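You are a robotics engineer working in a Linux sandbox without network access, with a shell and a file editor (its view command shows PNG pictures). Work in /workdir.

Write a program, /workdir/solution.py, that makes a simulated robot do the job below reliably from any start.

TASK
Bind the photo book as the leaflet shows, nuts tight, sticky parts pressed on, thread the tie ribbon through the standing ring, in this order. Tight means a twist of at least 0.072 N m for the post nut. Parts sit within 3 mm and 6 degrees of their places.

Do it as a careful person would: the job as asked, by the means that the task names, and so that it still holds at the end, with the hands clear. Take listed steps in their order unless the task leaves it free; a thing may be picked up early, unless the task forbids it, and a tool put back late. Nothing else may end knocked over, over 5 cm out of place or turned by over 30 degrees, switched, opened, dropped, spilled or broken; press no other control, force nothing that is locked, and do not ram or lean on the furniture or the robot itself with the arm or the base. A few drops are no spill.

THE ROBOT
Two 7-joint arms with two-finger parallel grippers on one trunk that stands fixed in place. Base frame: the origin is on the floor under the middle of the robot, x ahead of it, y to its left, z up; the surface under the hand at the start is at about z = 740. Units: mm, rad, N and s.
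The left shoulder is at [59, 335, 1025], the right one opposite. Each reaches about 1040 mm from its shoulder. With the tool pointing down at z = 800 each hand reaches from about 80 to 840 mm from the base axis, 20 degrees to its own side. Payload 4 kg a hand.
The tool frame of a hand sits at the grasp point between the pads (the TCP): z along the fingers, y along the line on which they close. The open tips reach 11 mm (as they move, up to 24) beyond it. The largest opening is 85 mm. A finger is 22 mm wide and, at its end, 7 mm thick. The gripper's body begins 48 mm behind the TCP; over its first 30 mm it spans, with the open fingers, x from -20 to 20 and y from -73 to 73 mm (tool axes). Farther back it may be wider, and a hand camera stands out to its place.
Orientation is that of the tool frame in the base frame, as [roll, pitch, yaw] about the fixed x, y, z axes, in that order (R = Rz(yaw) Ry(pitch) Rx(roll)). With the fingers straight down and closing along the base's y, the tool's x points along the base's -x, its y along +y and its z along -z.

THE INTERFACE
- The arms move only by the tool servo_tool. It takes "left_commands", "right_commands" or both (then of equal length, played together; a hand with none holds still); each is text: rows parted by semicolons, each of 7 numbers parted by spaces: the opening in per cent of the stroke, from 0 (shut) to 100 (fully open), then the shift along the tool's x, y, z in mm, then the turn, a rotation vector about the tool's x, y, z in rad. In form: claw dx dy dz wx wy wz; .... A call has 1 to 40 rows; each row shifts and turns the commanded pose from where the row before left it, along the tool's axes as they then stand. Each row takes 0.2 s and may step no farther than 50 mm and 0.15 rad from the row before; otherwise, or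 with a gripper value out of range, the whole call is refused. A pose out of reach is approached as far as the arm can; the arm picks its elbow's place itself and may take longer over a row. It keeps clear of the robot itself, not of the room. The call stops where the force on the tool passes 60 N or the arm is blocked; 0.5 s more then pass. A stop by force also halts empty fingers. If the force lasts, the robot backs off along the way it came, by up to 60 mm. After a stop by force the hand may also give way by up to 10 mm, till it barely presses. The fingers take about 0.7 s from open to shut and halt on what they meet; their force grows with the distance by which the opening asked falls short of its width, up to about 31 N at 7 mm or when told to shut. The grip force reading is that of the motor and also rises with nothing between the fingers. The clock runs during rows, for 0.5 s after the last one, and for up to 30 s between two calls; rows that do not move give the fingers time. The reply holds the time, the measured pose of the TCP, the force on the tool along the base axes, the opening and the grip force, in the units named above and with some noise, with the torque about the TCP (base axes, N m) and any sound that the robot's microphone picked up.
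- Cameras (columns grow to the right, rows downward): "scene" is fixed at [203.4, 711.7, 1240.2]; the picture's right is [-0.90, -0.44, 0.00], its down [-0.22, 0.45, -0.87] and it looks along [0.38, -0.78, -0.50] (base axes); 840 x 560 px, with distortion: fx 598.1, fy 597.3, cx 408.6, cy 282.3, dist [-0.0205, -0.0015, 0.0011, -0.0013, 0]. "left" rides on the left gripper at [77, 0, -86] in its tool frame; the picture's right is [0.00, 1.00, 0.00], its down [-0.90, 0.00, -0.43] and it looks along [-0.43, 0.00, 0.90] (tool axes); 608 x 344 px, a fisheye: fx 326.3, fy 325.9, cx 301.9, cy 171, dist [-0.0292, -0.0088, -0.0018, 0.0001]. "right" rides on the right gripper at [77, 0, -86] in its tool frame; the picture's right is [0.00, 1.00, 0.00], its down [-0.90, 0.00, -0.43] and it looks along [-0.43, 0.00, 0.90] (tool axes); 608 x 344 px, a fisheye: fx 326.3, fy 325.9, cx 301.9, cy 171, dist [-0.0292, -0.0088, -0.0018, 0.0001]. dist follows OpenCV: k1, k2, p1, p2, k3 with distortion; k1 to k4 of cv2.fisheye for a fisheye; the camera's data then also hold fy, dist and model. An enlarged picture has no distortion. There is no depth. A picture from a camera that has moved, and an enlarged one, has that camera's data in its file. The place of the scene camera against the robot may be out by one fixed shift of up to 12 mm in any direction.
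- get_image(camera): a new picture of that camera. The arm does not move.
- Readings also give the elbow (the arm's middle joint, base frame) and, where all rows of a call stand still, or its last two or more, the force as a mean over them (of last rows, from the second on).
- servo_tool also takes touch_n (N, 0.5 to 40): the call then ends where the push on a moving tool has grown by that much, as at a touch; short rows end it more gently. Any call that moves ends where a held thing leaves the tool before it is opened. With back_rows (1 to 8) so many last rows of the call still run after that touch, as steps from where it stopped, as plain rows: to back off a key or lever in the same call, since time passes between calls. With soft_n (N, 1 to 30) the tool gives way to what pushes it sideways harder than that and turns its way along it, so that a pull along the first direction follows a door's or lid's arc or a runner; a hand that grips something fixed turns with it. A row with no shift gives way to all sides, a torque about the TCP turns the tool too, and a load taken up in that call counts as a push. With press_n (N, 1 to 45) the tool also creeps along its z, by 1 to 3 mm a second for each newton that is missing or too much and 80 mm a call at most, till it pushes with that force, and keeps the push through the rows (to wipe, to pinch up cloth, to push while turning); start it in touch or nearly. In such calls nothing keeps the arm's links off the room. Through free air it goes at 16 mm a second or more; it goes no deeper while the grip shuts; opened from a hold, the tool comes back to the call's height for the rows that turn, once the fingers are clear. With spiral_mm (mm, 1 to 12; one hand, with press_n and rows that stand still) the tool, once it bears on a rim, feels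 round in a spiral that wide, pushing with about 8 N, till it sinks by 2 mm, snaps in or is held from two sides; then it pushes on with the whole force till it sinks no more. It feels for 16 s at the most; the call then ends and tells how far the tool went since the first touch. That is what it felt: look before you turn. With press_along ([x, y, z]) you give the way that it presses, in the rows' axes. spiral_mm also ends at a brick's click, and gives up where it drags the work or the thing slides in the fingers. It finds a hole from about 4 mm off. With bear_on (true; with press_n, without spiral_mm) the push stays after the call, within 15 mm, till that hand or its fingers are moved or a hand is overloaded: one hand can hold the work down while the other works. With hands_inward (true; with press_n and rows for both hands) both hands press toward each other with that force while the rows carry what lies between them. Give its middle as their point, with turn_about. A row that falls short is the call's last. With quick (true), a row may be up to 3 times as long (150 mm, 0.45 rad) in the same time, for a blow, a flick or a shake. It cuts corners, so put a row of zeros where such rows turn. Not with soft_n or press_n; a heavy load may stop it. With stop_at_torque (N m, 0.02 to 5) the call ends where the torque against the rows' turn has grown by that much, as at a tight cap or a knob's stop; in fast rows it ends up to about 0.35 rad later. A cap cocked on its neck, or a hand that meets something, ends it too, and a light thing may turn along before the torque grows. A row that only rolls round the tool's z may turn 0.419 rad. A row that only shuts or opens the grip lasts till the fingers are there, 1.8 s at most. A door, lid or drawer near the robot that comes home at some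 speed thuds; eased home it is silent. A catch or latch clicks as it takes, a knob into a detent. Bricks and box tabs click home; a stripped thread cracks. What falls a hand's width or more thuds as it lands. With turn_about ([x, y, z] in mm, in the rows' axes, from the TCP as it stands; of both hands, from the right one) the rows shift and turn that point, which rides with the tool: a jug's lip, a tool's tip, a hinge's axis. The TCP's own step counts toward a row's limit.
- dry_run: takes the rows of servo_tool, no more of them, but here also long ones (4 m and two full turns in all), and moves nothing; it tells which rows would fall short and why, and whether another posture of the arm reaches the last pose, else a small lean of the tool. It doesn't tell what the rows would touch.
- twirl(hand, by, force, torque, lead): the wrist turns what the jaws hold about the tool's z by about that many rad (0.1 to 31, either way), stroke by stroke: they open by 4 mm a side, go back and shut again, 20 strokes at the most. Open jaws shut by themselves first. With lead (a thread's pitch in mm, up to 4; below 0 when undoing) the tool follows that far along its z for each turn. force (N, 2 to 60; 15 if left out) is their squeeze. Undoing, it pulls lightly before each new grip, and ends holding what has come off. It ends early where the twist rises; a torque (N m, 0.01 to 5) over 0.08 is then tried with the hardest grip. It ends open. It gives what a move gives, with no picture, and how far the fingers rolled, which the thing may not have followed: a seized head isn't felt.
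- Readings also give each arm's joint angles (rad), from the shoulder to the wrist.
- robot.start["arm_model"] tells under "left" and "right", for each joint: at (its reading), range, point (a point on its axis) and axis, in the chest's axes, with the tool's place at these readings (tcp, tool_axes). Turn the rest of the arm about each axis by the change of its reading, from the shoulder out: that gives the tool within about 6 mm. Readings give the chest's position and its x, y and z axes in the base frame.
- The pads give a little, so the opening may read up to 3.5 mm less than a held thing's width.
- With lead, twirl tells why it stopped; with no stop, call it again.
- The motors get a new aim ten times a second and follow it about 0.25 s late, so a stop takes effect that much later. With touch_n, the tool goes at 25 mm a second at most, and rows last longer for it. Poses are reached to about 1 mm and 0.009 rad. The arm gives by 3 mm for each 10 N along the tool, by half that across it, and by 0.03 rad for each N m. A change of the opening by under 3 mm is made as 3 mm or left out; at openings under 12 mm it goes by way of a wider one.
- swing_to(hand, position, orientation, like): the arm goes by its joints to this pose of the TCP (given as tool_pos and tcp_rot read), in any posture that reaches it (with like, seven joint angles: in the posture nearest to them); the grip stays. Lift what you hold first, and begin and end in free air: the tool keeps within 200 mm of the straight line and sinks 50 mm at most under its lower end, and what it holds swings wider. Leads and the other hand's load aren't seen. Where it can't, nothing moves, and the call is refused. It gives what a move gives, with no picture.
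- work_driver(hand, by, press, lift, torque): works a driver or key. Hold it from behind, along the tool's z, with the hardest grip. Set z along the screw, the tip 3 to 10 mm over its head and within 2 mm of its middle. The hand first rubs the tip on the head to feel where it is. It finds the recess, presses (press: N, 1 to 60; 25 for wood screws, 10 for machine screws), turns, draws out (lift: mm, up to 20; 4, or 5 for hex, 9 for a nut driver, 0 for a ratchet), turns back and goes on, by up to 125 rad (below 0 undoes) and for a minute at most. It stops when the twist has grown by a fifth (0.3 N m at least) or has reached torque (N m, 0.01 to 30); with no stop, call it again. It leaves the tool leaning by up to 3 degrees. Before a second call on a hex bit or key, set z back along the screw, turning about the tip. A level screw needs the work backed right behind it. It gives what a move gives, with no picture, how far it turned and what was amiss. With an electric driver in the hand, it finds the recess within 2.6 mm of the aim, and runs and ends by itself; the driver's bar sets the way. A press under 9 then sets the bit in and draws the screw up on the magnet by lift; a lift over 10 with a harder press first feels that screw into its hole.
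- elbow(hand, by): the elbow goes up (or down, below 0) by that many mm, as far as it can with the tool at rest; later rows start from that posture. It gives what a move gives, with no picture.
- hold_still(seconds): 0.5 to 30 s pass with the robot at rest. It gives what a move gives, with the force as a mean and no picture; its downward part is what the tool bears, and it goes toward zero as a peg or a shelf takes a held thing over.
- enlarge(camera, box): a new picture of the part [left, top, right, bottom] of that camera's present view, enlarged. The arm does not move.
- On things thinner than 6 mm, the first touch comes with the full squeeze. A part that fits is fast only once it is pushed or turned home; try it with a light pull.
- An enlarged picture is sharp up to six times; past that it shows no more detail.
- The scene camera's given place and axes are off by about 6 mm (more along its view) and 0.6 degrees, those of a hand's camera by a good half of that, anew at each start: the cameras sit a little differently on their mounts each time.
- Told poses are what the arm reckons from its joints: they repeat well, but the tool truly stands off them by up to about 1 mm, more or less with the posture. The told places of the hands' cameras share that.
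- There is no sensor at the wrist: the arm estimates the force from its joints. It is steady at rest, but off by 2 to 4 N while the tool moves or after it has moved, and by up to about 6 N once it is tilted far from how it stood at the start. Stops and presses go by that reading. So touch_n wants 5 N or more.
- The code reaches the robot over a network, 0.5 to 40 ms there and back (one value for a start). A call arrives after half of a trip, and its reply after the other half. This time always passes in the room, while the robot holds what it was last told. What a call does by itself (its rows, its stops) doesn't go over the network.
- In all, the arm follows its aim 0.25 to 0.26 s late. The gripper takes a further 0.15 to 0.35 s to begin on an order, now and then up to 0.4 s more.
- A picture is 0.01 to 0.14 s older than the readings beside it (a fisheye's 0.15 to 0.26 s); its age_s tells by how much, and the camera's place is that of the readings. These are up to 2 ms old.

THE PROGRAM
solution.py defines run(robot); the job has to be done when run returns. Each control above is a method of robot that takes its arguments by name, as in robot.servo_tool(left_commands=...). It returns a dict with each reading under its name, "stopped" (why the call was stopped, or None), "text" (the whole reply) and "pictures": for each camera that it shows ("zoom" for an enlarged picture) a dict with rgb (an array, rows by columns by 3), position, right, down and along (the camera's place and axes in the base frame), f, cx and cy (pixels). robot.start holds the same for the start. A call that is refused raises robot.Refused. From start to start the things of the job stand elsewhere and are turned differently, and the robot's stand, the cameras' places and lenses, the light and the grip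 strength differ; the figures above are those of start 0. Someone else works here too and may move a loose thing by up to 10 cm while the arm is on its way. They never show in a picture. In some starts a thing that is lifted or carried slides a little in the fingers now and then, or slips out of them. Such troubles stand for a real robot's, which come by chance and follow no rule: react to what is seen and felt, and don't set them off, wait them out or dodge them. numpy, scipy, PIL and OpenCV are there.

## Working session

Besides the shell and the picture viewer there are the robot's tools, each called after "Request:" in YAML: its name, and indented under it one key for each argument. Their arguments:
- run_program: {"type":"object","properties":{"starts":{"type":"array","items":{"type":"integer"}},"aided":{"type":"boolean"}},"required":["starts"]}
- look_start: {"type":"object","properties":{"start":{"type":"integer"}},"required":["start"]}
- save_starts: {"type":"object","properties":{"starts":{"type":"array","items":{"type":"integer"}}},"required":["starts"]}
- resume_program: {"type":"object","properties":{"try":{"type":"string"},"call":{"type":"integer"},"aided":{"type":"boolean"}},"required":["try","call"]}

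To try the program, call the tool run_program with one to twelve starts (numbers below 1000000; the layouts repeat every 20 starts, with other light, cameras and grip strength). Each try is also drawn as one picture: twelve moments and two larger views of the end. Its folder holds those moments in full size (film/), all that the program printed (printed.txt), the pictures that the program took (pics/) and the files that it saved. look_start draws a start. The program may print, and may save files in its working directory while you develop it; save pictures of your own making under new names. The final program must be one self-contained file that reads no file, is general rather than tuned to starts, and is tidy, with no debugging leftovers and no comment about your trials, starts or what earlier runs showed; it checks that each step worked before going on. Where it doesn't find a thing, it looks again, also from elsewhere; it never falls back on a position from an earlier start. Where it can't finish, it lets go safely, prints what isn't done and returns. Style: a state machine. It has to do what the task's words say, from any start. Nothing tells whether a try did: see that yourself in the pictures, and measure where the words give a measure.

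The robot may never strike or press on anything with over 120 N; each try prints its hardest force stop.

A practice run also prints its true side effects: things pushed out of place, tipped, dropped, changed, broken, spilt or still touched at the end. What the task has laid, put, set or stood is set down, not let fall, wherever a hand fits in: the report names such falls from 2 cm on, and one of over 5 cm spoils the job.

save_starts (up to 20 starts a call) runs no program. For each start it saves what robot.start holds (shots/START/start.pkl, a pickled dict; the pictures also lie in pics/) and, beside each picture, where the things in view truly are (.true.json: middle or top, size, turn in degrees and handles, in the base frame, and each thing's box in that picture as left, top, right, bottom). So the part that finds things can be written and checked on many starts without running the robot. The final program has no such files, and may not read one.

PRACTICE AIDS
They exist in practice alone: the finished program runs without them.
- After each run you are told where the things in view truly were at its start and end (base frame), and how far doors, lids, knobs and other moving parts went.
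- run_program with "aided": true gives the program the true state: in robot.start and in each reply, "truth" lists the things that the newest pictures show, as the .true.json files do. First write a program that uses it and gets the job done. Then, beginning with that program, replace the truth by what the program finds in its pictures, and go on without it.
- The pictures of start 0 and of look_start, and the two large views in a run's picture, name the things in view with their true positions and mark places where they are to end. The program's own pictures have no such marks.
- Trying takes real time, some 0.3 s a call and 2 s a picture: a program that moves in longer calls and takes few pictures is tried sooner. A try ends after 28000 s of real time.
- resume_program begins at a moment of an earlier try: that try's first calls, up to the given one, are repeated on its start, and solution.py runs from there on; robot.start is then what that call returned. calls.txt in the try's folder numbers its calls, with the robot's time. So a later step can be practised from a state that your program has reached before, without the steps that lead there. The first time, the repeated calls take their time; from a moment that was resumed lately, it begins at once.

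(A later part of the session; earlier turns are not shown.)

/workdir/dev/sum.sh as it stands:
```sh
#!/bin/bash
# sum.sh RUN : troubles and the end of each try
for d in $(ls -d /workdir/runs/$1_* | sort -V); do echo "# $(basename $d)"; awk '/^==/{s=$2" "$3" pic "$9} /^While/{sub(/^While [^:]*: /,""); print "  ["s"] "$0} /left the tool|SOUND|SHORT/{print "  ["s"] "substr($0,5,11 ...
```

Request:
run_program:
  starts: [0,1,2,3,5,8,9,12,14,15,17,18]

```text
start 0: the program ran to its end; ended at 608 s after 336 calls; force stops 0; side effects: none; picture: runs/051_start0/film.png
truly, at the start (base frame, mm): green cover tag middle [432.0, -393.0, 763.0], turned -88.0 degrees; back cover middle [407.0, -430.0, 771.0], turned 132.0 degrees; blue photo page middle [443.0, 150.0, 756.0], turned -92.0 degrees; spacer strip middle [514.0, -208.0, 755.0], turned -89.0 degrees; yellow photo page middle [527.0, 279.0, 756.0], turned -89.0 degrees; spacer strip middle [515.0, -256.0, 755.0], turned -89.0 degrees; purple photo page middle [360.0, 151.0, 756.0], turned -88.0 degrees; spacer strip middle [515.0, -304.0, 755.0], turned -89.0 degrees; orange photo page middle [526.0, 149.0, 756.0], turned -91.0 degrees; spacer strip middle [516.0, -352.0, 755.0], turned -89.0 degrees; teal photo page middle [361.0, 281.0, 756.0], turned -89.0 degrees; spacer strip middle [516.0, -400.0, 755.0], turned -91.0 degrees; front cover middle [444.0, 280.0, 755.0], turned -90.0 degrees; white cover tag middle [348.0, -220.0, 755.0], turned -89.0 degrees; heart sticker middle [350.0, -297.0, 756.0], turned -89.0 degrees; standing ring middle [507.0, -439.0, 754.0], turned 33.0 degrees
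truly, at the end (base frame, mm): green cover tag middle [433.0, -392.0, 755.0], turned -89.0 degrees; back cover middle [535.0, -45.0, 809.0], turned -90.0 degrees; blue photo page middle [443.0, 150.0, 756.0], turned -92.0 degrees; spacer strip middle [514.0, -208.0, 755.0], turned -89.0 degrees; yellow photo page middle [527.0, 279.0, 756.0], turned -89.0 degrees; spacer strip middle [515.0, -256.0, 755.0], turned -89.0 degrees; purple photo page middle [360.0, 151.0, 756.0], turned -88.0 degrees; spacer strip middle [515.0, -304.0, 755.0], turned -89.0 degrees; orange photo page middle [526.0, 149.0, 756.0], turned -91.0 degrees; spacer strip middle [516.0, -352.0, 755.0], turned -89.0 degrees; teal photo page middle [361.0, 281.0, 756.0], turned -89.0 degrees; spacer strip middle [516.0, -400.0, 755.0], turned -91.0 degrees; front cover middle [444.0, 280.0, 755.0], turned -90.0 degrees; white cover tag middle [348.0, -220.0, 755.0], turned -89.0 degrees; heart sticker middle [350.0, -297.0, 756.0], turned -89.0 degrees; standing ring middle [537.0, -80.0, 803.0], turned -90.0 degrees

start 1: the program ran to its end; ended at 552 s after 304 calls; force stops 0; side effects: none; picture: runs/051_start1/film.png
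truly, at the start (base frame, mm): green cover tag middle [436.0, -399.0, 755.0], turned -89.0 degrees; back cover middle [389.0, -205.0, 774.0], turned -174.0 degrees; blue photo page middle [470.0, 166.0, 756.0], turned -91.0 degrees; spacer strip middle [515.0, -214.0, 755.0], turned -89.0 degrees; yellow photo page middle [550.0, 298.0, 756.0], turned -88.0 degrees; spacer strip middle [516.0, -262.0, 755.0], turned -89.0 degrees; purple photo page middle [387.0, 164.0, 756.0], turned -87.0 degrees; spacer strip middle [517.0, -310.0, 755.0], turned -89.0 degrees; orange photo page middle [553.0, 168.0, 756.0], turned -90.0 degrees; spacer strip middle [518.0, -358.0, 755.0], turned -89.0 degrees; teal photo page middle [384.0, 294.0, 756.0], turned -88.0 degrees; spacer strip middle [519.0, -406.0, 755.0], turned -89.0 degrees; front cover middle [467.0, 296.0, 755.0], turned -89.0 degrees; white cover tag middle [349.0, -229.0, 755.0], turned -89.0 degrees; heart sticker middle [352.0, -306.0, 756.0], turned -89.0 degrees; standing ring middle [468.0, -274.0, 759.0], turned 125.0 degrees
truly, at the end (base frame, mm): green cover tag middle [436.0, -399.0, 755.0], turned -89.0 degrees; back cover middle [535.0, -46.0, 809.0], turned -90.0 degrees; blue photo page middle [470.0, 166.0, 756.0], turned -91.0 degrees; spacer strip middle [515.0, -214.0, 755.0], turned -89.0 degrees; yellow photo page middle [550.0, 298.0, 756.0], turned -88.0 degrees; spacer strip middle [516.0, -262.0, 755.0], turned -89.0 degrees; purple photo page middle [387.0, 164.0, 756.0], turned -87.0 degrees; spacer strip middle [517.0, -310.0, 755.0], turned -89.0 degrees; orange photo page middle [553.0, 168.0, 756.0], turned -90.0 degrees; spacer strip middle [518.0, -358.0, 755.0],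 turned -89.0 degrees; teal photo page middle [384.0, 294.0, 756.0], turned -88.0 degrees; spacer strip middle [519.0, -406.0, 755.0], turned -89.0 degrees; front cover middle [467.0, 296.0, 755.0], turned -89.0 degrees; white cover tag middle [349.0, -229.0, 755.0], turned -89.0 degrees; heart sticker middle [352.0, -306.0, 756.0], turned -89.0 degrees; standing ring middle [535.0, -80.0, 803.0], turned 90.0 degrees

start 2: the program ran to its end; ended at 1384 s after 833 calls; force stops 0; side effects: none; picture: runs/051_start2/film.png
truly, at the start (base frame, mm): green cover tag middle [596.0, -372.0, 755.0], turned -91.0 degrees; back cover middle [599.0, -217.0, 773.0], turned -91.0 degrees; blue photo page middle [605.0, 140.0, 756.0], turned -94.0 degrees; spacer strip middle [683.0, -191.0, 755.0], turned -91.0 degrees; yellow photo page middle [692.0, 267.0, 756.0], turned -91.0 degrees; spacer strip middle [682.0, -239.0, 755.0], turned -91.0 degrees; purple photo page middle [522.0, 142.0, 756.0], turned -90.0 degrees; spacer strip middle [681.0, -287.0, 755.0], turned -91.0 degrees; orange photo page middle [688.0, 137.0, 756.0], turned -93.0 degrees; spacer strip middle [680.0, -335.0, 755.0], turned -91.0 degrees; teal photo page middle [526.0, 272.0, 756.0], turned -91.0 degrees; spacer strip middle [679.0, -383.0, 755.0], turned -91.0 degrees; front cover middle [609.0, 270.0, 755.0], turned -92.0 degrees; white cover tag middle [517.0, -199.0, 755.0], turned -91.0 degrees; heart sticker middle [516.0, -276.0, 756.0], turned -91.0 degrees; standing ring middle [537.0, -423.0, 753.0], turned -179.0 degrees
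truly, at the end (base frame, mm): green cover tag middle [596.0, -372.0, 755.0], turned -91.0 degrees; back cover middle [696.0, -47.0, 809.0], turned -87.0 degrees; blue photo page middle [605.0, 140.0, 756.0], turned -94.0 degrees; spacer strip middle [683.0, -191.0, 755.0], turned -91.0 degrees; yellow photo page middle [692.0, 267.0, 756.0], turned -91.0 degrees; spacer strip middle [682.0, -239.0, 755.0], turned -91.0 degrees; purple photo page middle [522.0, 142.0, 756.0], turned -90.0 degrees; spacer strip middle [681.0, -287.0, 755.0], turned -91.0 degrees; orange photo page middle [688.0, 137.0, 756.0], turned -93.0 degrees; spacer strip middle [680.0, -335.0, 755.0], turned -91.0 degrees; teal photo page middle [526.0, 272.0, 756.0], turned -91.0 degrees; spacer strip middle [679.0, -383.0, 755.0], turned -91.0 degrees; front cover middle [609.0, 270.0, 755.0], turned -92.0 degrees; white cover tag middle [517.0, -199.0, 755.0], turned -91.0 degrees; heart sticker middle [516.0, -276.0, 756.0], turned -91.0 degrees; standing ring middle [688.0, -80.0, 803.0], turned 91.0 degrees

start 3: the program ran to its end; ended at 1131 s after 649 calls; force stops 0; side effects: none; picture: runs/051_start3/film.png
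truly, at the start (base frame, mm): green cover tag middle [502.0, -287.0, 755.0], turned -90.0 degrees; back cover middle [467.0, -115.0, 774.0], turned -162.0 degrees; blue photo page middle [493.0, 242.0, 756.0], turned -93.0 degrees; spacer strip middle [585.0, -104.0, 755.0], turned -90.0 degrees; yellow photo page middle [578.0, 371.0, 756.0], turned -90.0 degrees; spacer strip middle [585.0, -152.0, 755.0], turned -90.0 degrees; purple photo page middle [410.0, 243.0, 756.0], turned -89.0 degrees; spacer strip middle [585.0, -200.0, 755.0], turned -90.0 degrees; orange photo page middle [576.0, 241.0, 756.0], turned -92.0 degrees; spacer strip middle [585.0, -248.0, 755.0], turned -90.0 degrees; teal photo page middle [412.0, 373.0, 756.0], turned -90.0 degrees; spacer strip middle [586.0, -295.0, 755.0], turned -94.0 degrees; front cover middle [495.0, 372.0, 755.0], turned -91.0 degrees; white cover tag middle [419.0, -115.0, 755.0], turned -90.0 degrees; heart sticker middle [420.0, -192.0, 756.0], turned -90.0 degrees; standing ring middle [556.0, -341.0, 750.0], turned -7.0 degrees
truly, at the end (base frame, mm): green cover tag middle [502.0, -287.0, 755.0], turned -90.0 degrees; back cover middle [597.0, 56.0, 809.0], turned -87.0 degrees; blue photo page middle [493.0, 242.0, 756.0], turned -93.0 degrees; spacer strip middle [585.0, -104.0, 755.0], turned -90.0 degrees; yellow photo page middle [578.0, 371.0, 756.0], turned -90.0 degrees; spacer strip middle [585.0, -152.0, 755.0], turned -90.0 degrees; purple photo page middle [410.0, 243.0, 756.0], turned -89.0 degrees; spacer strip middle [585.0, -200.0, 755.0], turned -90.0 degrees; orange photo page middle [576.0, 241.0, 756.0], turned -92.0 degrees; spacer strip middle [585.0, -248.0, 755.0], turned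 -90.0 degrees; teal photo page middle [412.0, 373.0, 756.0], turned -90.0 degrees; spacer strip middle [586.0, -295.0, 755.0], turned -94.0 degrees; front cover middle [495.0, 372.0, 755.0], turned -91.0 degrees; white cover tag middle [419.0, -115.0, 755.0], turned -90.0 degrees; heart sticker middle [420.0, -192.0, 756.0], turned -90.0 degrees; standing ring middle [587.0, 21.0, 803.0], turned -89.0 degrees

start 5: the program ran to its end; ended at 581 s after 303 calls; force stops 0; side effects: none; picture: runs/051_start5/film.png
truly, at the start (base frame, mm): green cover tag middle [552.0, -437.0, 755.0], turned -90.0 degrees; back cover middle [552.0, -282.0, 773.0], turned -90.0 degrees; blue photo page middle [540.0, 82.0, 756.0], turned -92.0 degrees; spacer strip middle [635.0, -254.0, 755.0], turned -90.0 degrees; yellow photo page middle [622.0, 213.0, 756.0], turned -89.0 degrees; spacer strip middle [635.0, -302.0, 755.0], turned -90.0 degrees; purple photo page middle [457.0, 82.0, 756.0], turned -88.0 degrees; spacer strip middle [635.0, -350.0, 755.0], turned -90.0 degrees; orange photo page middle [623.0, 83.0, 756.0], turned -91.0 degrees; spacer strip middle [635.0, -398.0, 755.0], turned -90.0 degrees; teal photo page middle [456.0, 212.0, 756.0], turned -89.0 degrees; spacer strip middle [635.0, -446.0, 755.0], turned -90.0 degrees; front cover middle [539.0, 212.0, 755.0], turned -90.0 degrees; white cover tag middle [469.0, -265.0, 755.0], turned -90.0 degrees; heart sticker middle [470.0, -342.0, 756.0], turned -90.0 degrees; standing ring middle [471.0, -311.0, 760.0], turned 2.0 degrees
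truly, at the end (base frame, mm): green cover tag middle [552.0, -437.0, 755.0], turned -90.0 degrees; back cover middle [636.0, -94.0, 809.0], turned -90.0 degrees; blue photo page middle [540.0, 82.0, 756.0], turned -92.0 degrees; spacer strip middle [635.0, -254.0, 755.0], turned -90.0 degrees; yellow photo page middle [622.0, 213.0, 756.0], turned -89.0 degrees; spacer strip middle [635.0, -302.0, 755.0], turned -90.0 degrees; purple photo page middle [457.0, 82.0, 756.0], turned -88.0 degrees; spacer strip middle [635.0, -350.0, 755.0], turned -90.0 degrees; orange photo page middle [623.0, 83.0, 756.0], turned -91.0 degrees; spacer strip middle [635.0, -398.0, 755.0], turned -90.0 degrees; teal photo page middle [456.0, 212.0, 756.0], turned -89.0 degrees; spacer strip middle [635.0, -446.0, 755.0], turned -90.0 degrees; front cover middle [539.0, 212.0, 755.0], turned -90.0 degrees; white cover tag middle [469.0, -265.0, 755.0], turned -90.0 degrees; heart sticker middle [470.0, -342.0, 756.0], turned -90.0 degrees; standing ring middle [637.0, -128.0, 803.0], turned 90.0 degrees

start 8: the program ran to its end; ended at 1571 s after 912 calls; force stops 0; side effects: none; picture: runs/051_start8/film.png
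truly, at the start (base frame, mm): green cover tag middle [602.0, -287.0, 755.0], turned -90.0 degrees; back cover middle [510.0, -116.0, 775.0], turned 82.0 degrees; blue photo page middle [584.0, 266.0, 756.0], turned -92.0 degrees; spacer strip middle [685.0, -104.0, 755.0], turned -90.0 degrees; yellow photo page middle [666.0, 396.0, 756.0], turned -89.0 degrees; spacer strip middle [685.0, -152.0, 755.0], turned -90.0 degrees; purple photo page middle [501.0, 265.0, 756.0], turned -88.0 degrees; spacer strip middle [685.0, -200.0, 755.0], turned -90.0 degrees; orange photo page middle [667.0, 266.0, 756.0], turned -91.0 degrees; spacer strip middle [685.0, -248.0, 755.0], turned -90.0 degrees; teal photo page middle [500.0, 395.0, 756.0], turned -89.0 degrees; spacer strip middle [685.0, -296.0, 755.0], turned -90.0 degrees; front cover middle [583.0, 396.0, 755.0], turned -90.0 degrees; heart sticker middle [520.0, -192.0, 756.0], turned -90.0 degrees; standing ring middle [546.0, -204.0, 756.0], turned -109.0 degrees; post nut middle [521.0, -337.0, 748.0], turned 61.0 degrees
truly, at the end (base frame, mm): green cover tag middle [602.0, -287.0, 755.0], turned -90.0 degrees; back cover middle [600.0, 68.0, 771.0], turned 155.0 degrees; blue photo page middle [584.0, 266.0, 756.0], turned -92.0 degrees; spacer strip middle [685.0, -104.0, 755.0], turned -90.0 degrees; yellow photo page middle [666.0, 396.0, 756.0], turned -89.0 degrees; spacer strip middle [685.0, -152.0, 755.0], turned -90.0 degrees; purple photo page middle [501.0, 265.0, 756.0], turned -88.0 degrees; spacer strip middle [685.0, -200.0, 755.0], turned -90.0 degrees; orange photo page middle [667.0, 266.0, 756.0], turned -91.0 degrees; spacer strip middle [685.0, -248.0, 755.0], turned -90.0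 degrees; teal photo page middle [500.0, 395.0, 756.0], turned -89.0 degrees; spacer strip middle [685.0, -296.0, 755.0], turned -90.0 degrees; front cover middle [583.0, 396.0, 755.0], turned -90.0 degrees; white cover tag middle [519.0, -115.0, 755.0], turned -90.0 degrees; heart sticker middle [520.0, -192.0, 756.0], turned -90.0 degrees; standing ring middle [686.0, 22.0, 799.0], turned -84.0 degrees

start 9: the program ran to its end; ended at 627 s after 363 calls; force stops 0; side effects: none; picture: runs/051_start9/film.png
truly, at the start (base frame, mm): green cover tag middle [484.0, -377.0, 760.0], turned -89.0 degrees; back cover middle [499.0, -426.0, 770.0], turned 97.0 degrees; blue photo page middle [497.0, 165.0, 756.0], turned -91.0 degrees; spacer strip middle [562.0, -191.0, 755.0], turned -89.0 degrees; yellow photo page middle [577.0, 297.0, 756.0], turned -88.0 degrees; spacer strip middle [563.0, -239.0, 755.0], turned -89.0 degrees; purple photo page middle [414.0, 163.0, 756.0], turned -87.0 degrees; spacer strip middle [564.0, -287.0, 755.0], turned -89.0 degrees; orange photo page middle [580.0, 167.0, 756.0], turned -90.0 degrees; spacer strip middle [565.0, -335.0, 755.0], turned -89.0 degrees; teal photo page middle [411.0, 293.0, 756.0], turned -88.0 degrees; spacer strip middle [566.0, -383.0, 755.0], turned -89.0 degrees; front cover middle [494.0, 295.0, 755.0], turned -89.0 degrees; white cover tag middle [396.0, -206.0, 755.0], turned -89.0 degrees; heart sticker middle [399.0, -283.0, 756.0], turned -89.0 degrees; standing ring middle [508.0, -189.0, 760.0], turned 172.0 degrees
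truly, at the end (base frame, mm): green cover tag middle [484.0, -376.0, 755.0], turned -89.0 degrees; back cover middle [585.0, -45.0, 809.0], turned -90.0 degrees; blue photo page middle [497.0, 165.0, 756.0], turned -91.0 degrees; spacer strip middle [562.0, -191.0, 755.0], turned -89.0 degrees; yellow photo page middle [577.0, 297.0, 756.0], turned -88.0 degrees; spacer strip middle [563.0, -239.0, 755.0], turned -89.0 degrees; purple photo page middle [414.0, 163.0, 756.0], turned -87.0 degrees; spacer strip middle [564.0, -287.0, 755.0], turned -89.0 degrees; orange photo page middle [580.0, 167.0, 756.0], turned -90.0 degrees; spacer strip middle [565.0, -335.0, 755.0], turned -89.0 degrees; teal photo page middle [411.0, 293.0, 756.0], turned -88.0 degrees; spacer strip middle [566.0, -383.0, 755.0], turned -89.0 degrees; front cover middle [494.0, 295.0, 755.0], turned -89.0 degrees; white cover tag middle [396.0, -206.0, 755.0], turned -89.0 degrees; heart sticker middle [399.0, -283.0, 756.0], turned -89.0 degrees; standing ring middle [587.0, -78.0, 803.0], turned 93.0 degrees

start 12: the program ran to its end; ended at 533 s after 300 calls; force stops 0; side effects: none; picture: runs/051_start12/film.png
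truly, at the start (base frame, mm): green cover tag middle [398.0, -376.0, 755.0], turned -87.0 degrees; back cover middle [391.0, -221.0, 773.0], turned -87.0 degrees; blue photo page middle [400.0, 190.0, 756.0], turned -90.0 degrees; spacer strip middle [473.0, -190.0, 755.0], turned -87.0 degrees; yellow photo page middle [478.0, 323.0, 756.0], turned -87.0 degrees; spacer strip middle [475.0, -238.0, 755.0], turned -87.0 degrees; purple photo page middle [318.0, 187.0, 756.0], turned -86.0 degrees; spacer strip middle [477.0, -285.0, 755.0], turned -87.0 degrees; orange photo page middle [483.0, 193.0, 756.0], turned -89.0 degrees; spacer strip middle [479.0, -333.0, 755.0], turned -87.0 degrees; teal photo page middle [313.0, 317.0, 756.0], turned -87.0 degrees; spacer strip middle [481.0, -381.0, 755.0], turned -87.0 degrees; front cover middle [396.0, 320.0, 755.0], turned -88.0 degrees; white cover tag middle [308.0, -208.0, 755.0], turned -87.0 degrees; heart sticker middle [312.0, -285.0, 756.0], turned -87.0 degrees; standing ring middle [350.0, -398.0, 756.0], turned -14.0 degrees
truly, at the end (base frame, mm): green cover tag middle [398.0, -376.0, 755.0], turned -87.0 degrees; back cover middle [485.0, -44.0, 809.0], turned -90.0 degrees; blue photo page middle [400.0, 190.0, 756.0], turned -90.0 degrees; spacer strip middle [473.0, -190.0, 755.0], turned -87.0 degrees; yellow photo page middle [478.0, 323.0, 756.0], turned -87.0 degrees; spacer strip middle [475.0, -238.0, 755.0], turned -87.0 degrees; purple photo page middle [318.0, 187.0, 756.0], turned -86.0 degrees; spacer strip middle [477.0, -285.0, 755.0], turned -87.0 degrees; orange photo page middle [483.0, 193.0, 756.0], turned -89.0 degrees; spacer strip middle [479.0, -333.0, 755.0],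 turned -87.0 degrees; teal photo page middle [313.0, 317.0, 756.0], turned -87.0 degrees; spacer strip middle [481.0, -381.0, 755.0], turned -87.0 degrees; front cover middle [396.0, 320.0, 755.0], turned -88.0 degrees; white cover tag middle [308.0, -208.0, 755.0], turned -87.0 degrees; heart sticker middle [312.0, -285.0, 756.0], turned -87.0 degrees; standing ring middle [485.0, -78.0, 803.0], turned 91.0 degrees

start 14: the program ran to its end; ended at 576 s after 303 calls; force stops 0; side effects: none; picture: runs/051_start14/film.png
truly, at the start (base frame, mm): green cover tag middle [398.0, -454.0, 755.0], turned -90.0 degrees; back cover middle [306.0, -280.0, 775.0], turned -62.0 degrees; blue photo page middle [393.0, 141.0, 756.0], turned -95.0 degrees; spacer strip middle [481.0, -272.0, 755.0], turned -90.0 degrees; yellow photo page middle [482.0, 266.0, 756.0], turned -92.0 degrees; spacer strip middle [481.0, -320.0, 755.0], turned -90.0 degrees; purple photo page middle [310.0, 145.0, 756.0], turned -91.0 degrees; spacer strip middle [481.0, -368.0, 755.0], turned -90.0 degrees; orange photo page middle [476.0, 137.0, 756.0], turned -94.0 degrees; spacer strip middle [481.0, -416.0, 755.0], turned -90.0 degrees; teal photo page middle [317.0, 275.0, 756.0], turned -92.0 degrees; spacer strip middle [481.0, -464.0, 755.0], turned -90.0 degrees; front cover middle [399.0, 271.0, 755.0], turned -93.0 degrees; white cover tag middle [315.0, -282.0, 755.0], turned -90.0 degrees; heart sticker middle [316.0, -359.0, 756.0], turned -90.0 degrees; standing ring middle [391.0, -271.0, 761.0], turned -160.0 degrees
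truly, at the end (base frame, mm): green cover tag middle [398.0, -454.0, 755.0], turned -90.0 degrees; back cover middle [485.0, -94.0, 809.0], turned -90.0 degrees; blue photo page middle [393.0, 141.0, 756.0], turned -95.0 degrees; spacer strip middle [481.0, -272.0, 755.0], turned -90.0 degrees; yellow photo page middle [482.0, 266.0, 756.0], turned -92.0 degrees; spacer strip middle [481.0, -320.0, 755.0], turned -90.0 degrees; purple photo page middle [310.0, 145.0, 756.0], turned -91.0 degrees; spacer strip middle [481.0, -368.0, 755.0], turned -90.0 degrees; orange photo page middle [476.0, 137.0, 756.0], turned -94.0 degrees; spacer strip middle [481.0, -416.0, 755.0], turned -90.0 degrees; teal photo page middle [317.0, 275.0, 756.0], turned -92.0 degrees; spacer strip middle [481.0, -464.0, 755.0], turned -90.0 degrees; front cover middle [399.0, 271.0, 755.0], turned -93.0 degrees; white cover tag middle [315.0, -282.0, 755.0], turned -90.0 degrees; heart sticker middle [316.0, -359.0, 756.0], turned -90.0 degrees; standing ring middle [486.0, -129.0, 803.0], turned -89.0 degrees

start 15: the program ran to its end; ended at 1538 s after 905 calls; force stops 0; side effects: none; picture: runs/051_start15/film.png
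truly, at the start (base frame, mm): green cover tag middle [552.0, -337.0, 756.0], turned -90.0 degrees; back cover middle [523.0, -363.0, 772.0], turned -134.0 degrees; blue photo page middle [561.0, 205.0, 756.0], turned -94.0 degrees; spacer strip middle [635.0, -154.0, 755.0], turned -90.0 degrees; yellow photo page middle [648.0, 333.0, 756.0], turned -91.0 degrees; spacer strip middle [635.0, -202.0, 755.0], turned -90.0 degrees; purple photo page middle [478.0, 208.0, 756.0], turned -90.0 degrees; spacer strip middle [635.0, -250.0, 755.0], turned -90.0 degrees; orange photo page middle [644.0, 203.0, 756.0], turned -93.0 degrees; spacer strip middle [635.0, -298.0, 755.0], turned -90.0 degrees; teal photo page middle [482.0, 338.0, 756.0], turned -91.0 degrees; spacer strip middle [635.0, -346.0, 755.0], turned -90.0 degrees; front cover middle [565.0, 335.0, 755.0], turned -92.0 degrees; white cover tag middle [469.0, -165.0, 755.0], turned -90.0 degrees; heart sticker middle [470.0, -242.0, 756.0], turned -90.0 degrees; standing ring middle [642.0, -205.0, 767.0], turned -144.0 degrees
truly, at the end (base frame, mm): green cover tag middle [530.0, 73.0, 753.0], turned -43.0 degrees; back cover middle [531.0, 36.0, 773.0], turned -87.0 degrees; blue photo page middle [561.0, 205.0, 756.0], turned -94.0 degrees; spacer strip middle [635.0, -154.0, 755.0], turned -90.0 degrees; yellow photo page middle [648.0, 333.0, 756.0], turned -91.0 degrees; spacer strip middle [535.0, -41.0, 754.0], turned -123.0 degrees; purple photo page middle [478.0, 208.0, 756.0], turned -90.0 degrees; spacer strip middle [635.0, -250.0, 755.0], turned -90.0 degrees; orange photo page middle [644.0, 203.0, 756.0], turned -93.0 degrees; spacer strip middle [635.0, -298.0, 755.0], turned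 -90.0 degrees; teal photo page middle [482.0, 338.0, 756.0], turned -91.0 degrees; spacer strip middle [635.0, -346.0, 755.0], turned -90.0 degrees; front cover middle [565.0, 335.0, 755.0], turned -92.0 degrees; white cover tag middle [469.0, -165.0, 755.0], turned -90.0 degrees; heart sticker middle [470.0, -242.0, 756.0], turned -90.0 degrees; standing ring middle [636.0, -28.0, 799.0], turned -82.0 degrees

start 17: the program ran to its end; ended at 665 s after 396 calls; force stops 0; side effects: none; picture: runs/051_start17/film.png
truly, at the start (base frame, mm): green cover tag middle [580.0, -326.0, 755.0], turned -93.0 degrees; back cover middle [589.0, -171.0, 773.0], turned -93.0 degrees; blue photo page middle [600.0, 206.0, 756.0], turned -97.0 degrees; spacer strip middle [673.0, -148.0, 755.0], turned -93.0 degrees; yellow photo page middle [695.0, 328.0, 756.0], turned -94.0 degrees; spacer strip middle [670.0, -196.0, 755.0], turned -93.0 degrees; purple photo page middle [517.0, 214.0, 756.0], turned -93.0 degrees; spacer strip middle [668.0, -244.0, 755.0], turned -93.0 degrees; orange photo page middle [682.0, 198.0, 756.0], turned -96.0 degrees; spacer strip middle [665.0, -292.0, 755.0], turned -93.0 degrees; teal photo page middle [529.0, 344.0, 756.0], turned -94.0 degrees; spacer strip middle [662.0, -339.0, 755.0], turned -89.0 degrees; front cover middle [612.0, 336.0, 755.0], turned -95.0 degrees; white cover tag middle [507.0, -150.0, 755.0], turned -93.0 degrees; heart sticker middle [503.0, -227.0, 756.0], turned -93.0 degrees; standing ring middle [661.0, -389.0, 750.0], turned 171.0 degrees
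truly, at the end (base frame, mm): green cover tag middle [580.0, -326.0, 755.0], turned -93.0 degrees; back cover middle [684.0, 5.0, 809.0], turned -90.0 degrees; blue photo page middle [600.0, 206.0, 756.0], turned -97.0 degrees; spacer strip middle [673.0, -148.0, 755.0], turned -93.0 degrees; yellow photo page middle [695.0, 328.0, 756.0], turned -94.0 degrees; spacer strip middle [670.0, -196.0, 755.0], turned -93.0 degrees; purple photo page middle [517.0, 214.0, 756.0], turned -93.0 degrees; spacer strip middle [668.0, -244.0, 755.0], turned -93.0 degrees; orange photo page middle [682.0, 198.0, 756.0], turned -96.0 degrees; spacer strip middle [665.0, -292.0, 755.0], turned -93.0 degrees; teal photo page middle [529.0, 344.0, 756.0], turned -94.0 degrees; spacer strip middle [662.0, -339.0, 755.0], turned -89.0 degrees; front cover middle [612.0, 336.0, 755.0], turned -95.0 degrees; white cover tag middle [507.0, -150.0, 755.0], turned -93.0 degrees; heart sticker middle [503.0, -227.0, 756.0], turned -93.0 degrees; standing ring middle [684.0, -30.0, 803.0], turned 91.0 degrees

start 18: the program ran to its end; ended at 599 s after 331 calls; force stops 0; side effects: none; picture: runs/051_start18/film.png
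truly, at the start (base frame, mm): green cover tag middle [552.0, -437.0, 755.0], turned -90.0 degrees; back cover middle [508.0, -254.0, 774.0], turned 6.0 degrees; blue photo page middle [570.0, 135.0, 756.0], turned -88.0 degrees; spacer strip middle [635.0, -254.0, 755.0], turned -90.0 degrees; yellow photo page middle [644.0, 270.0, 756.0], turned -85.0 degrees; spacer strip middle [635.0, -302.0, 755.0], turned -90.0 degrees; purple photo page middle [487.0, 130.0, 756.0], turned -84.0 degrees; spacer strip middle [635.0, -350.0, 755.0], turned -89.0 degrees; orange photo page middle [653.0, 140.0, 756.0], turned -87.0 degrees; spacer strip middle [635.0, -398.0, 755.0], turned -90.0 degrees; teal photo page middle [478.0, 259.0, 756.0], turned -85.0 degrees; spacer strip middle [635.0, -446.0, 755.0], turned -90.0 degrees; front cover middle [561.0, 265.0, 755.0], turned -86.0 degrees; white cover tag middle [469.0, -265.0, 755.0], turned -90.0 degrees; heart sticker middle [470.0, -342.0, 756.0], turned -90.0 degrees; standing ring middle [678.0, -346.0, 755.0], turned 2.0 degrees
truly, at the end (base frame, mm): green cover tag middle [552.0, -437.0, 755.0], turned -90.0 degrees; back cover middle [637.0, -95.0, 809.0], turned -90.0 degrees; blue photo page middle [570.0, 135.0, 756.0], turned -88.0 degrees; spacer strip middle [635.0, -254.0, 755.0], turned -90.0 degrees; yellow photo page middle [644.0, 270.0, 756.0], turned -85.0 degrees; spacer strip middle [635.0, -302.0, 755.0], turned -90.0 degrees; purple photo page middle [487.0, 130.0, 756.0], turned -84.0 degrees; spacer strip middle [635.0, -350.0, 755.0], turned -89.0 degrees; orange photo page middle [653.0, 140.0, 756.0], turned -87.0 degrees; spacer strip middle [635.0, -398.0, 755.0], turned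 -90.0 degrees; teal photo page middle [478.0, 259.0, 756.0], turned -85.0 degrees; spacer strip middle [635.0, -446.0, 755.0], turned -90.0 degrees; front cover middle [561.0, 265.0, 755.0], turned -86.0 degrees; white cover tag middle [469.0, -265.0, 755.0], turned -90.0 degrees; heart sticker middle [470.0, -342.0, 756.0], turned -90.0 degrees; standing ring middle [638.0, -128.0, 803.0], turned 90.0 degrees
```

```bash
cd /workdir; dev/sum.sh 051; for s in 0 1 2 3 5 9 12 14 17 18; do echo "## $s"; awk '/RIBBON/{f=1} f' runs/051_start$s/out.txt | grep -E "pinch |through|over lean|While|END" | cut -c1-140; done
```

```text
# 051_start0
  END DONE (last 7 RIBBON pic 37)
# 051_start1
  END DONE (last 7 RIBBON pic 37)
# 051_start2
  [3 PARK_RING pic 20] the standing ring has moved.
  [8 RIBBON pic 45] the fingers meet something before the standing ring.
  [9 RIBBON pic 56] the fingers meet something before the standing ring.
  [10 RIBBON pic 66] the fingers meet something before the standing ring.
  [11 RIBBON pic 82] the fingers meet something before the standing ring.
  [12 RIBBON pic 92] no end of the ribbon can be got hold of.
  [13 RIBBON pic 101] the fingers meet something before the standing ring.
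  END GIVEN_UP (last 13 RIBBON pic 101)
# 051_start3
  [7 RIBBON pic 37] STOP play/go/move/insert stopped in row 10 (left hand): the held thing left the tool; the commanded pose is no
  [7 RIBBON pic 37] the left arm was stopped on its way.
  [8 RIBBON pic 44] the fingers meet something before the standing ring.
  [9 RIBBON pic 53] the fingers meet something before the standing ring.
  [10 RIBBON pic 62] the fingers meet something before the standing ring.
  [11 RIBBON pic 71] the fingers meet something before the standing ring.
  [12 RIBBON pic 81] the fingers meet something before the standing ring.
  END GIVEN_UP (last 12 RIBBON pic 81)
# 051_start5
  END DONE (last 7 RIBBON pic 37)
# 051_start8
  [4 BACK_COVER pic 28] STOP play/go/move/carry stopped in row 6 (right hand): the held thing left the tool; the commanded pose is now
  [4 BACK_COVER pic 28] the right arm was stopped on its way.
  [8 RIBBON pic 37] STOP play/go/pinch_up/pinch_up stopped in row 6 (left hand): the held thing left the tool; the commanded pose 
  [8 RIBBON pic 37] the fingers meet something before the standing ring.
  [9 RIBBON pic 48] the fingers meet something before the standing ring.
  [10 RIBBON pic 57] SHORT play/go/break_off/fetch left hand out of reach, approached as far as the arm can: row 5 (row 5: joint 4 
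  [10 RIBBON pic 57] STOP play/go/move/fetch stopped in row 8 (left hand): the held thing left the tool; the commanded pose is now 
  [10 RIBBON pic 57] SHORT play/go/break_off/ribbon left hand out of reach, approached as far as the arm can: row 5 (row 5: joint 4
  [10 RIBBON pic 57] the left arm was stopped on its way.
  [11 RIBBON pic 72] no end of the ribbon can be got hold of.
  [12 RIBBON pic 81] STOP play/go/pinch_up/pinch_up stopped in row 5 (left hand): the held thing left the tool; the commanded pose 
  [12 RIBBON pic 81] STOP play/go/move/lay_down stopped in row 7 (left hand): the held thing left the tool; the commanded pose is n
  [12 RIBBON pic 81] the left arm was stopped on its way.
  [13 RIBBON pic 87] SHORT play/go/move/survey right hand out of reach, approached as far as the arm can: row 3 (row 3: the arm wou
  [13 RIBBON pic 87] SHORT play/go/move/break_off right hand out of reach, approached as far as the arm can: row 1 (row 1: the arm 
  [13 RIBBON pic 87] the right arm does not reach its goal.
  END GIVEN_UP (last 13 RIBBON pic 87)
# 051_start9
  END DONE (last 7 RIBBON pic 37)
# 051_start12
  END DONE (last 7 RIBBON pic 37)
# 051_start14
  END DONE (last 7 RIBBON pic 37)
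# 051_start15
  [4 BACK_COVER pic 28] the back cover does not go between the guides.
  [7 RING pic 34] the standing ring has moved.
  [9 RIBBON pic 42] the fingers meet something before the standing ring.
  [10 RIBBON pic 53] the fingers meet something before the standing ring.
  [11 RIBBON pic 62] STOP play/go/move/lay_down stopped in row 13 (right hand): the held thing left the tool; the commanded pose is
  [11 RIBBON pic 62] the right arm was stopped on its way.
  [12 RIBBON pic 65] the fingers do not come down beside the ribbon.
  [13 RIBBON pic 77] STOP play/go/pinch_up/pinch_up stopped in row 6 (right hand): the held thing left the tool; the commanded pose
  [13 RIBBON pic 77] no end of the ribbon can be got hold of.
  [14 RIBBON pic 92] the ribbon's end has not come through the standing ring.
  END GIVEN_UP (last 14 RIBBON pic 92)
# 051_start17
  [7 RIBBON pic 38] the ribbon's end has not come through the standing ring.
  END DONE (last 8 RIBBON pic 50)
# 051_start18
  [7 RIBBON pic 37] STOP play/go/pinch_up/pinch_up stopped in row 7 (right hand): the held thing left the tool; the commanded pose
  [7 RIBBON pic 37] STOP play/go/move/draw stopped in row 12 (left hand): the held thing left the tool; the commanded pose is now 
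  [7 RIBBON pic 37] the left arm was stopped on its way.
  END DONE (last 8 RIBBON pic 49)
## 0
    pinch [ 16. 115.] lean 0
    pinch [-16. 128.] lean 0
    through root [ 4.5   0.96 -1.  ] tip [22.81  0.06 -8.7 ] droop 23
    over lean -16 [12.46  0.31 -0.48] corner [-4.38 -1.42  2.3 ]
END DONE
## 1
    pinch [ 15. 116.] lean 0
    through root [ 4.41  1.2  -2.85] tip [ 18.8    0.71 -11.91] droop 32
    over lean -16 [12.45 -0.64 -2.7 ] corner [-3.25 -1.8   4.  ]
END DONE
## 2
    pinch [ 16. 116.] lean 15
    pinch [-16. 128.] lean 20
    through root [ 4.2  -1.96  0.28] tip [26.4  -1.07 -3.12] droop 9
    over lean 0 [12.59  2.07 -0.52] corner [-3.66  2.55  1.64]
While threading the ribbon: the fingers meet something before the standing ring.
    pinch [ 6. 93.] lean 15
    pinch [ 14. 108.] lean 17
    through root [ 4.2   0.31 -0.89] tip [24.14 -0.32 -4.21] droop 9
    over lean 0 [12.4  -1.89  0.72] corner [-3.72 -0.69  3.54]
While threading the ribbon: the fingers meet something before the standing ring.
    pinch [-39. 119.] lean 20
    pinch [36. 97.] lean 10
    through root [ 4.45  0.94 -0.98] tip [21.77  2.24 -8.47] droop 23
    through root [ 4.29 -0.45 -5.87] tip [ 12.93   4.45 -19.12] droop 53
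    over lean 0 [11.76  5.04 -7.25] corner [-3.78 -0.03  7.36]
While threading the ribbon: the fingers meet something before the standing ring.
    pinch [-8. 98.] lean 13
    pinch [ 38. 105.] lean 12
    through root [ 4.41  2.   -1.21] tip [ 19.42   5.08 -10.71] droop 32
    over lean 0 [12.4   1.6  -4.16] corner [-3.09 -2.68  3.74]
While threading the ribbon: the fingers meet something before the standing ring.
    pinch [ 28. 108.] lean 13
    pinch [ 46. 102.] lean 16
    pinch [ -6. 110.] lean 15
    pinch [31. 96.] lean 10
    pinch [-10. 125.] lean 24
While threading the ribbon: no end of the ribbon can be got hold of.
    pinch [ -0. 149.] lean 21
    through root [ 4.36  0.07 -2.01] tip [17.24 -1.94 -6.71] droop 20
    over lean 0 [11.67 -1.76 -2.35] corner [-3.13  0.52  4.4 ]
While threading the ribbon: the fingers meet something before the standing ring.
END GIVEN_UP
## 3
    pinch [ 18. 117.] lean 0
    through root [ 4.47 -2.59 -0.9 ] tip [ 17.51 -10.45 -11.57] droop 35
While threading the ribbon: the left arm was stopped on its way.
    pinch [-14. 129.] lean 0
    through root [ 4.42 -1.5  -1.9 ] tip [25.2  -0.49 -9.88] droop 21
    over lean -14 [12.32  0.97  1.8 ] corner [-3.46  1.47  3.42]
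While threading the ribbon: the fingers meet something before the standing ring.
    pinch [-40.  94.] lean 0
    through root [ 4.43 -1.25 -4.34] tip [ 17.89  -0.41 -15.26] droop 39
    over lean -14 [12.36  0.31 -3.24] corner [-3.32  0.9   5.35]
While threading the ribbon: the fingers meet something before the standing ring.
    pinch [-38. 104.] lean 0
    through root [ 4.73 -2.34  1.88] tip [22.45  0.38 -0.37] droop 7
    over lean -7 [12.51  2.36  2.15] corner [-3.16  2.51 -0.59]
While threading the ribbon: the fingers meet something before the standing ring.
    pinch [-1. 98.] lean 0
    pinch [ 29. 108.] lean 0
    through root [ 4.67 -2.01 -0.65] tip [20.21 -7.75 -8.25] droop 25
    over lean -14 [12.25 -4.91 -2.59] corner [-2.49  2.22  1.19]
While threading the ribbon: the fingers meet something before the standing ring.
    pinch [  6. 105.] lean 0
    through root [ 5.02 -0.27 -4.77] tip [ 15.76   0.49 -13.81] droop 40
    over lean -14 [12.   -0.29 -5.03] corner [-4.15 -1.01  5.45]
While threading the ribbon: the fingers meet something before the standing ring.
END GIVEN_UP
## 5
    pinch [ 17. 117.] lean 3
    through root [ 4.25  1.09 -3.41] tip [ 19.81   2.02 -13.16] droop 32
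    over lean -13 [12.55  1.37 -2.8 ] corner [-3.97 -1.11  4.73]
END DONE
## 9
    pinch [ 17. 115.] lean 0
    pinch [ 18. 114.] lean 0
    pinch [-15. 124.] lean 2
    through root [ 4.41 -0.05 -3.83] tip [18.3  -0.84 -8.65] droop 19
    over lean -16 [12.18 -0.35  0.88] corner [-3.44  0.11  4.58]
END DONE
## 12
    pinch [ 18. 116.] lean 0
    through root [ 4.61 -2.74 -1.36] tip [21.33 -6.65 -9.03] droop 24
    over lean -16 [12.71 -4.05 -0.75] corner [-3.24  2.1   2.41]
END DONE
## 14
    pinch [ 17. 116.] lean 0
    through root [ 4.34 -0.19  1.09] tip [23.49 -1.3   3.58] droop -7
    over lean 8 [12.64 -0.2   1.53] corner [-4.17  0.44  1.09]
END DONE
## 17
    pinch [ 18. 109.] lean 17
    pinch [-13. 124.] lean 23
    through root [ 4.31 -1.37  2.17] tip [15.35 -1.78  7.12] droop -24
While threading the ribbon: the ribbon's end has not come through the standing ring.
    pinch [-10. 124.] lean 21
    through root [ 4.31  0.37 -1.31] tip [ 24.59   2.25 -14.77] droop 33
    over lean 4 [12.42  2.69 -4.98] corner [-3.79 -0.79  3.9 ]
END DONE
## 18
    pinch [ 17. 115.] lean 4
    pinch [-15. 129.] lean 8
    through root [ 4.53  0.29 -2.42] tip [ 20.51   1.25 -15.52] droop 39
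    over lean -11 [12.4  -0.2  -4.13] corner [-3.83 -0.51  3.71]
While threading the ribbon: the left arm was stopped on its way.
END DONE
```

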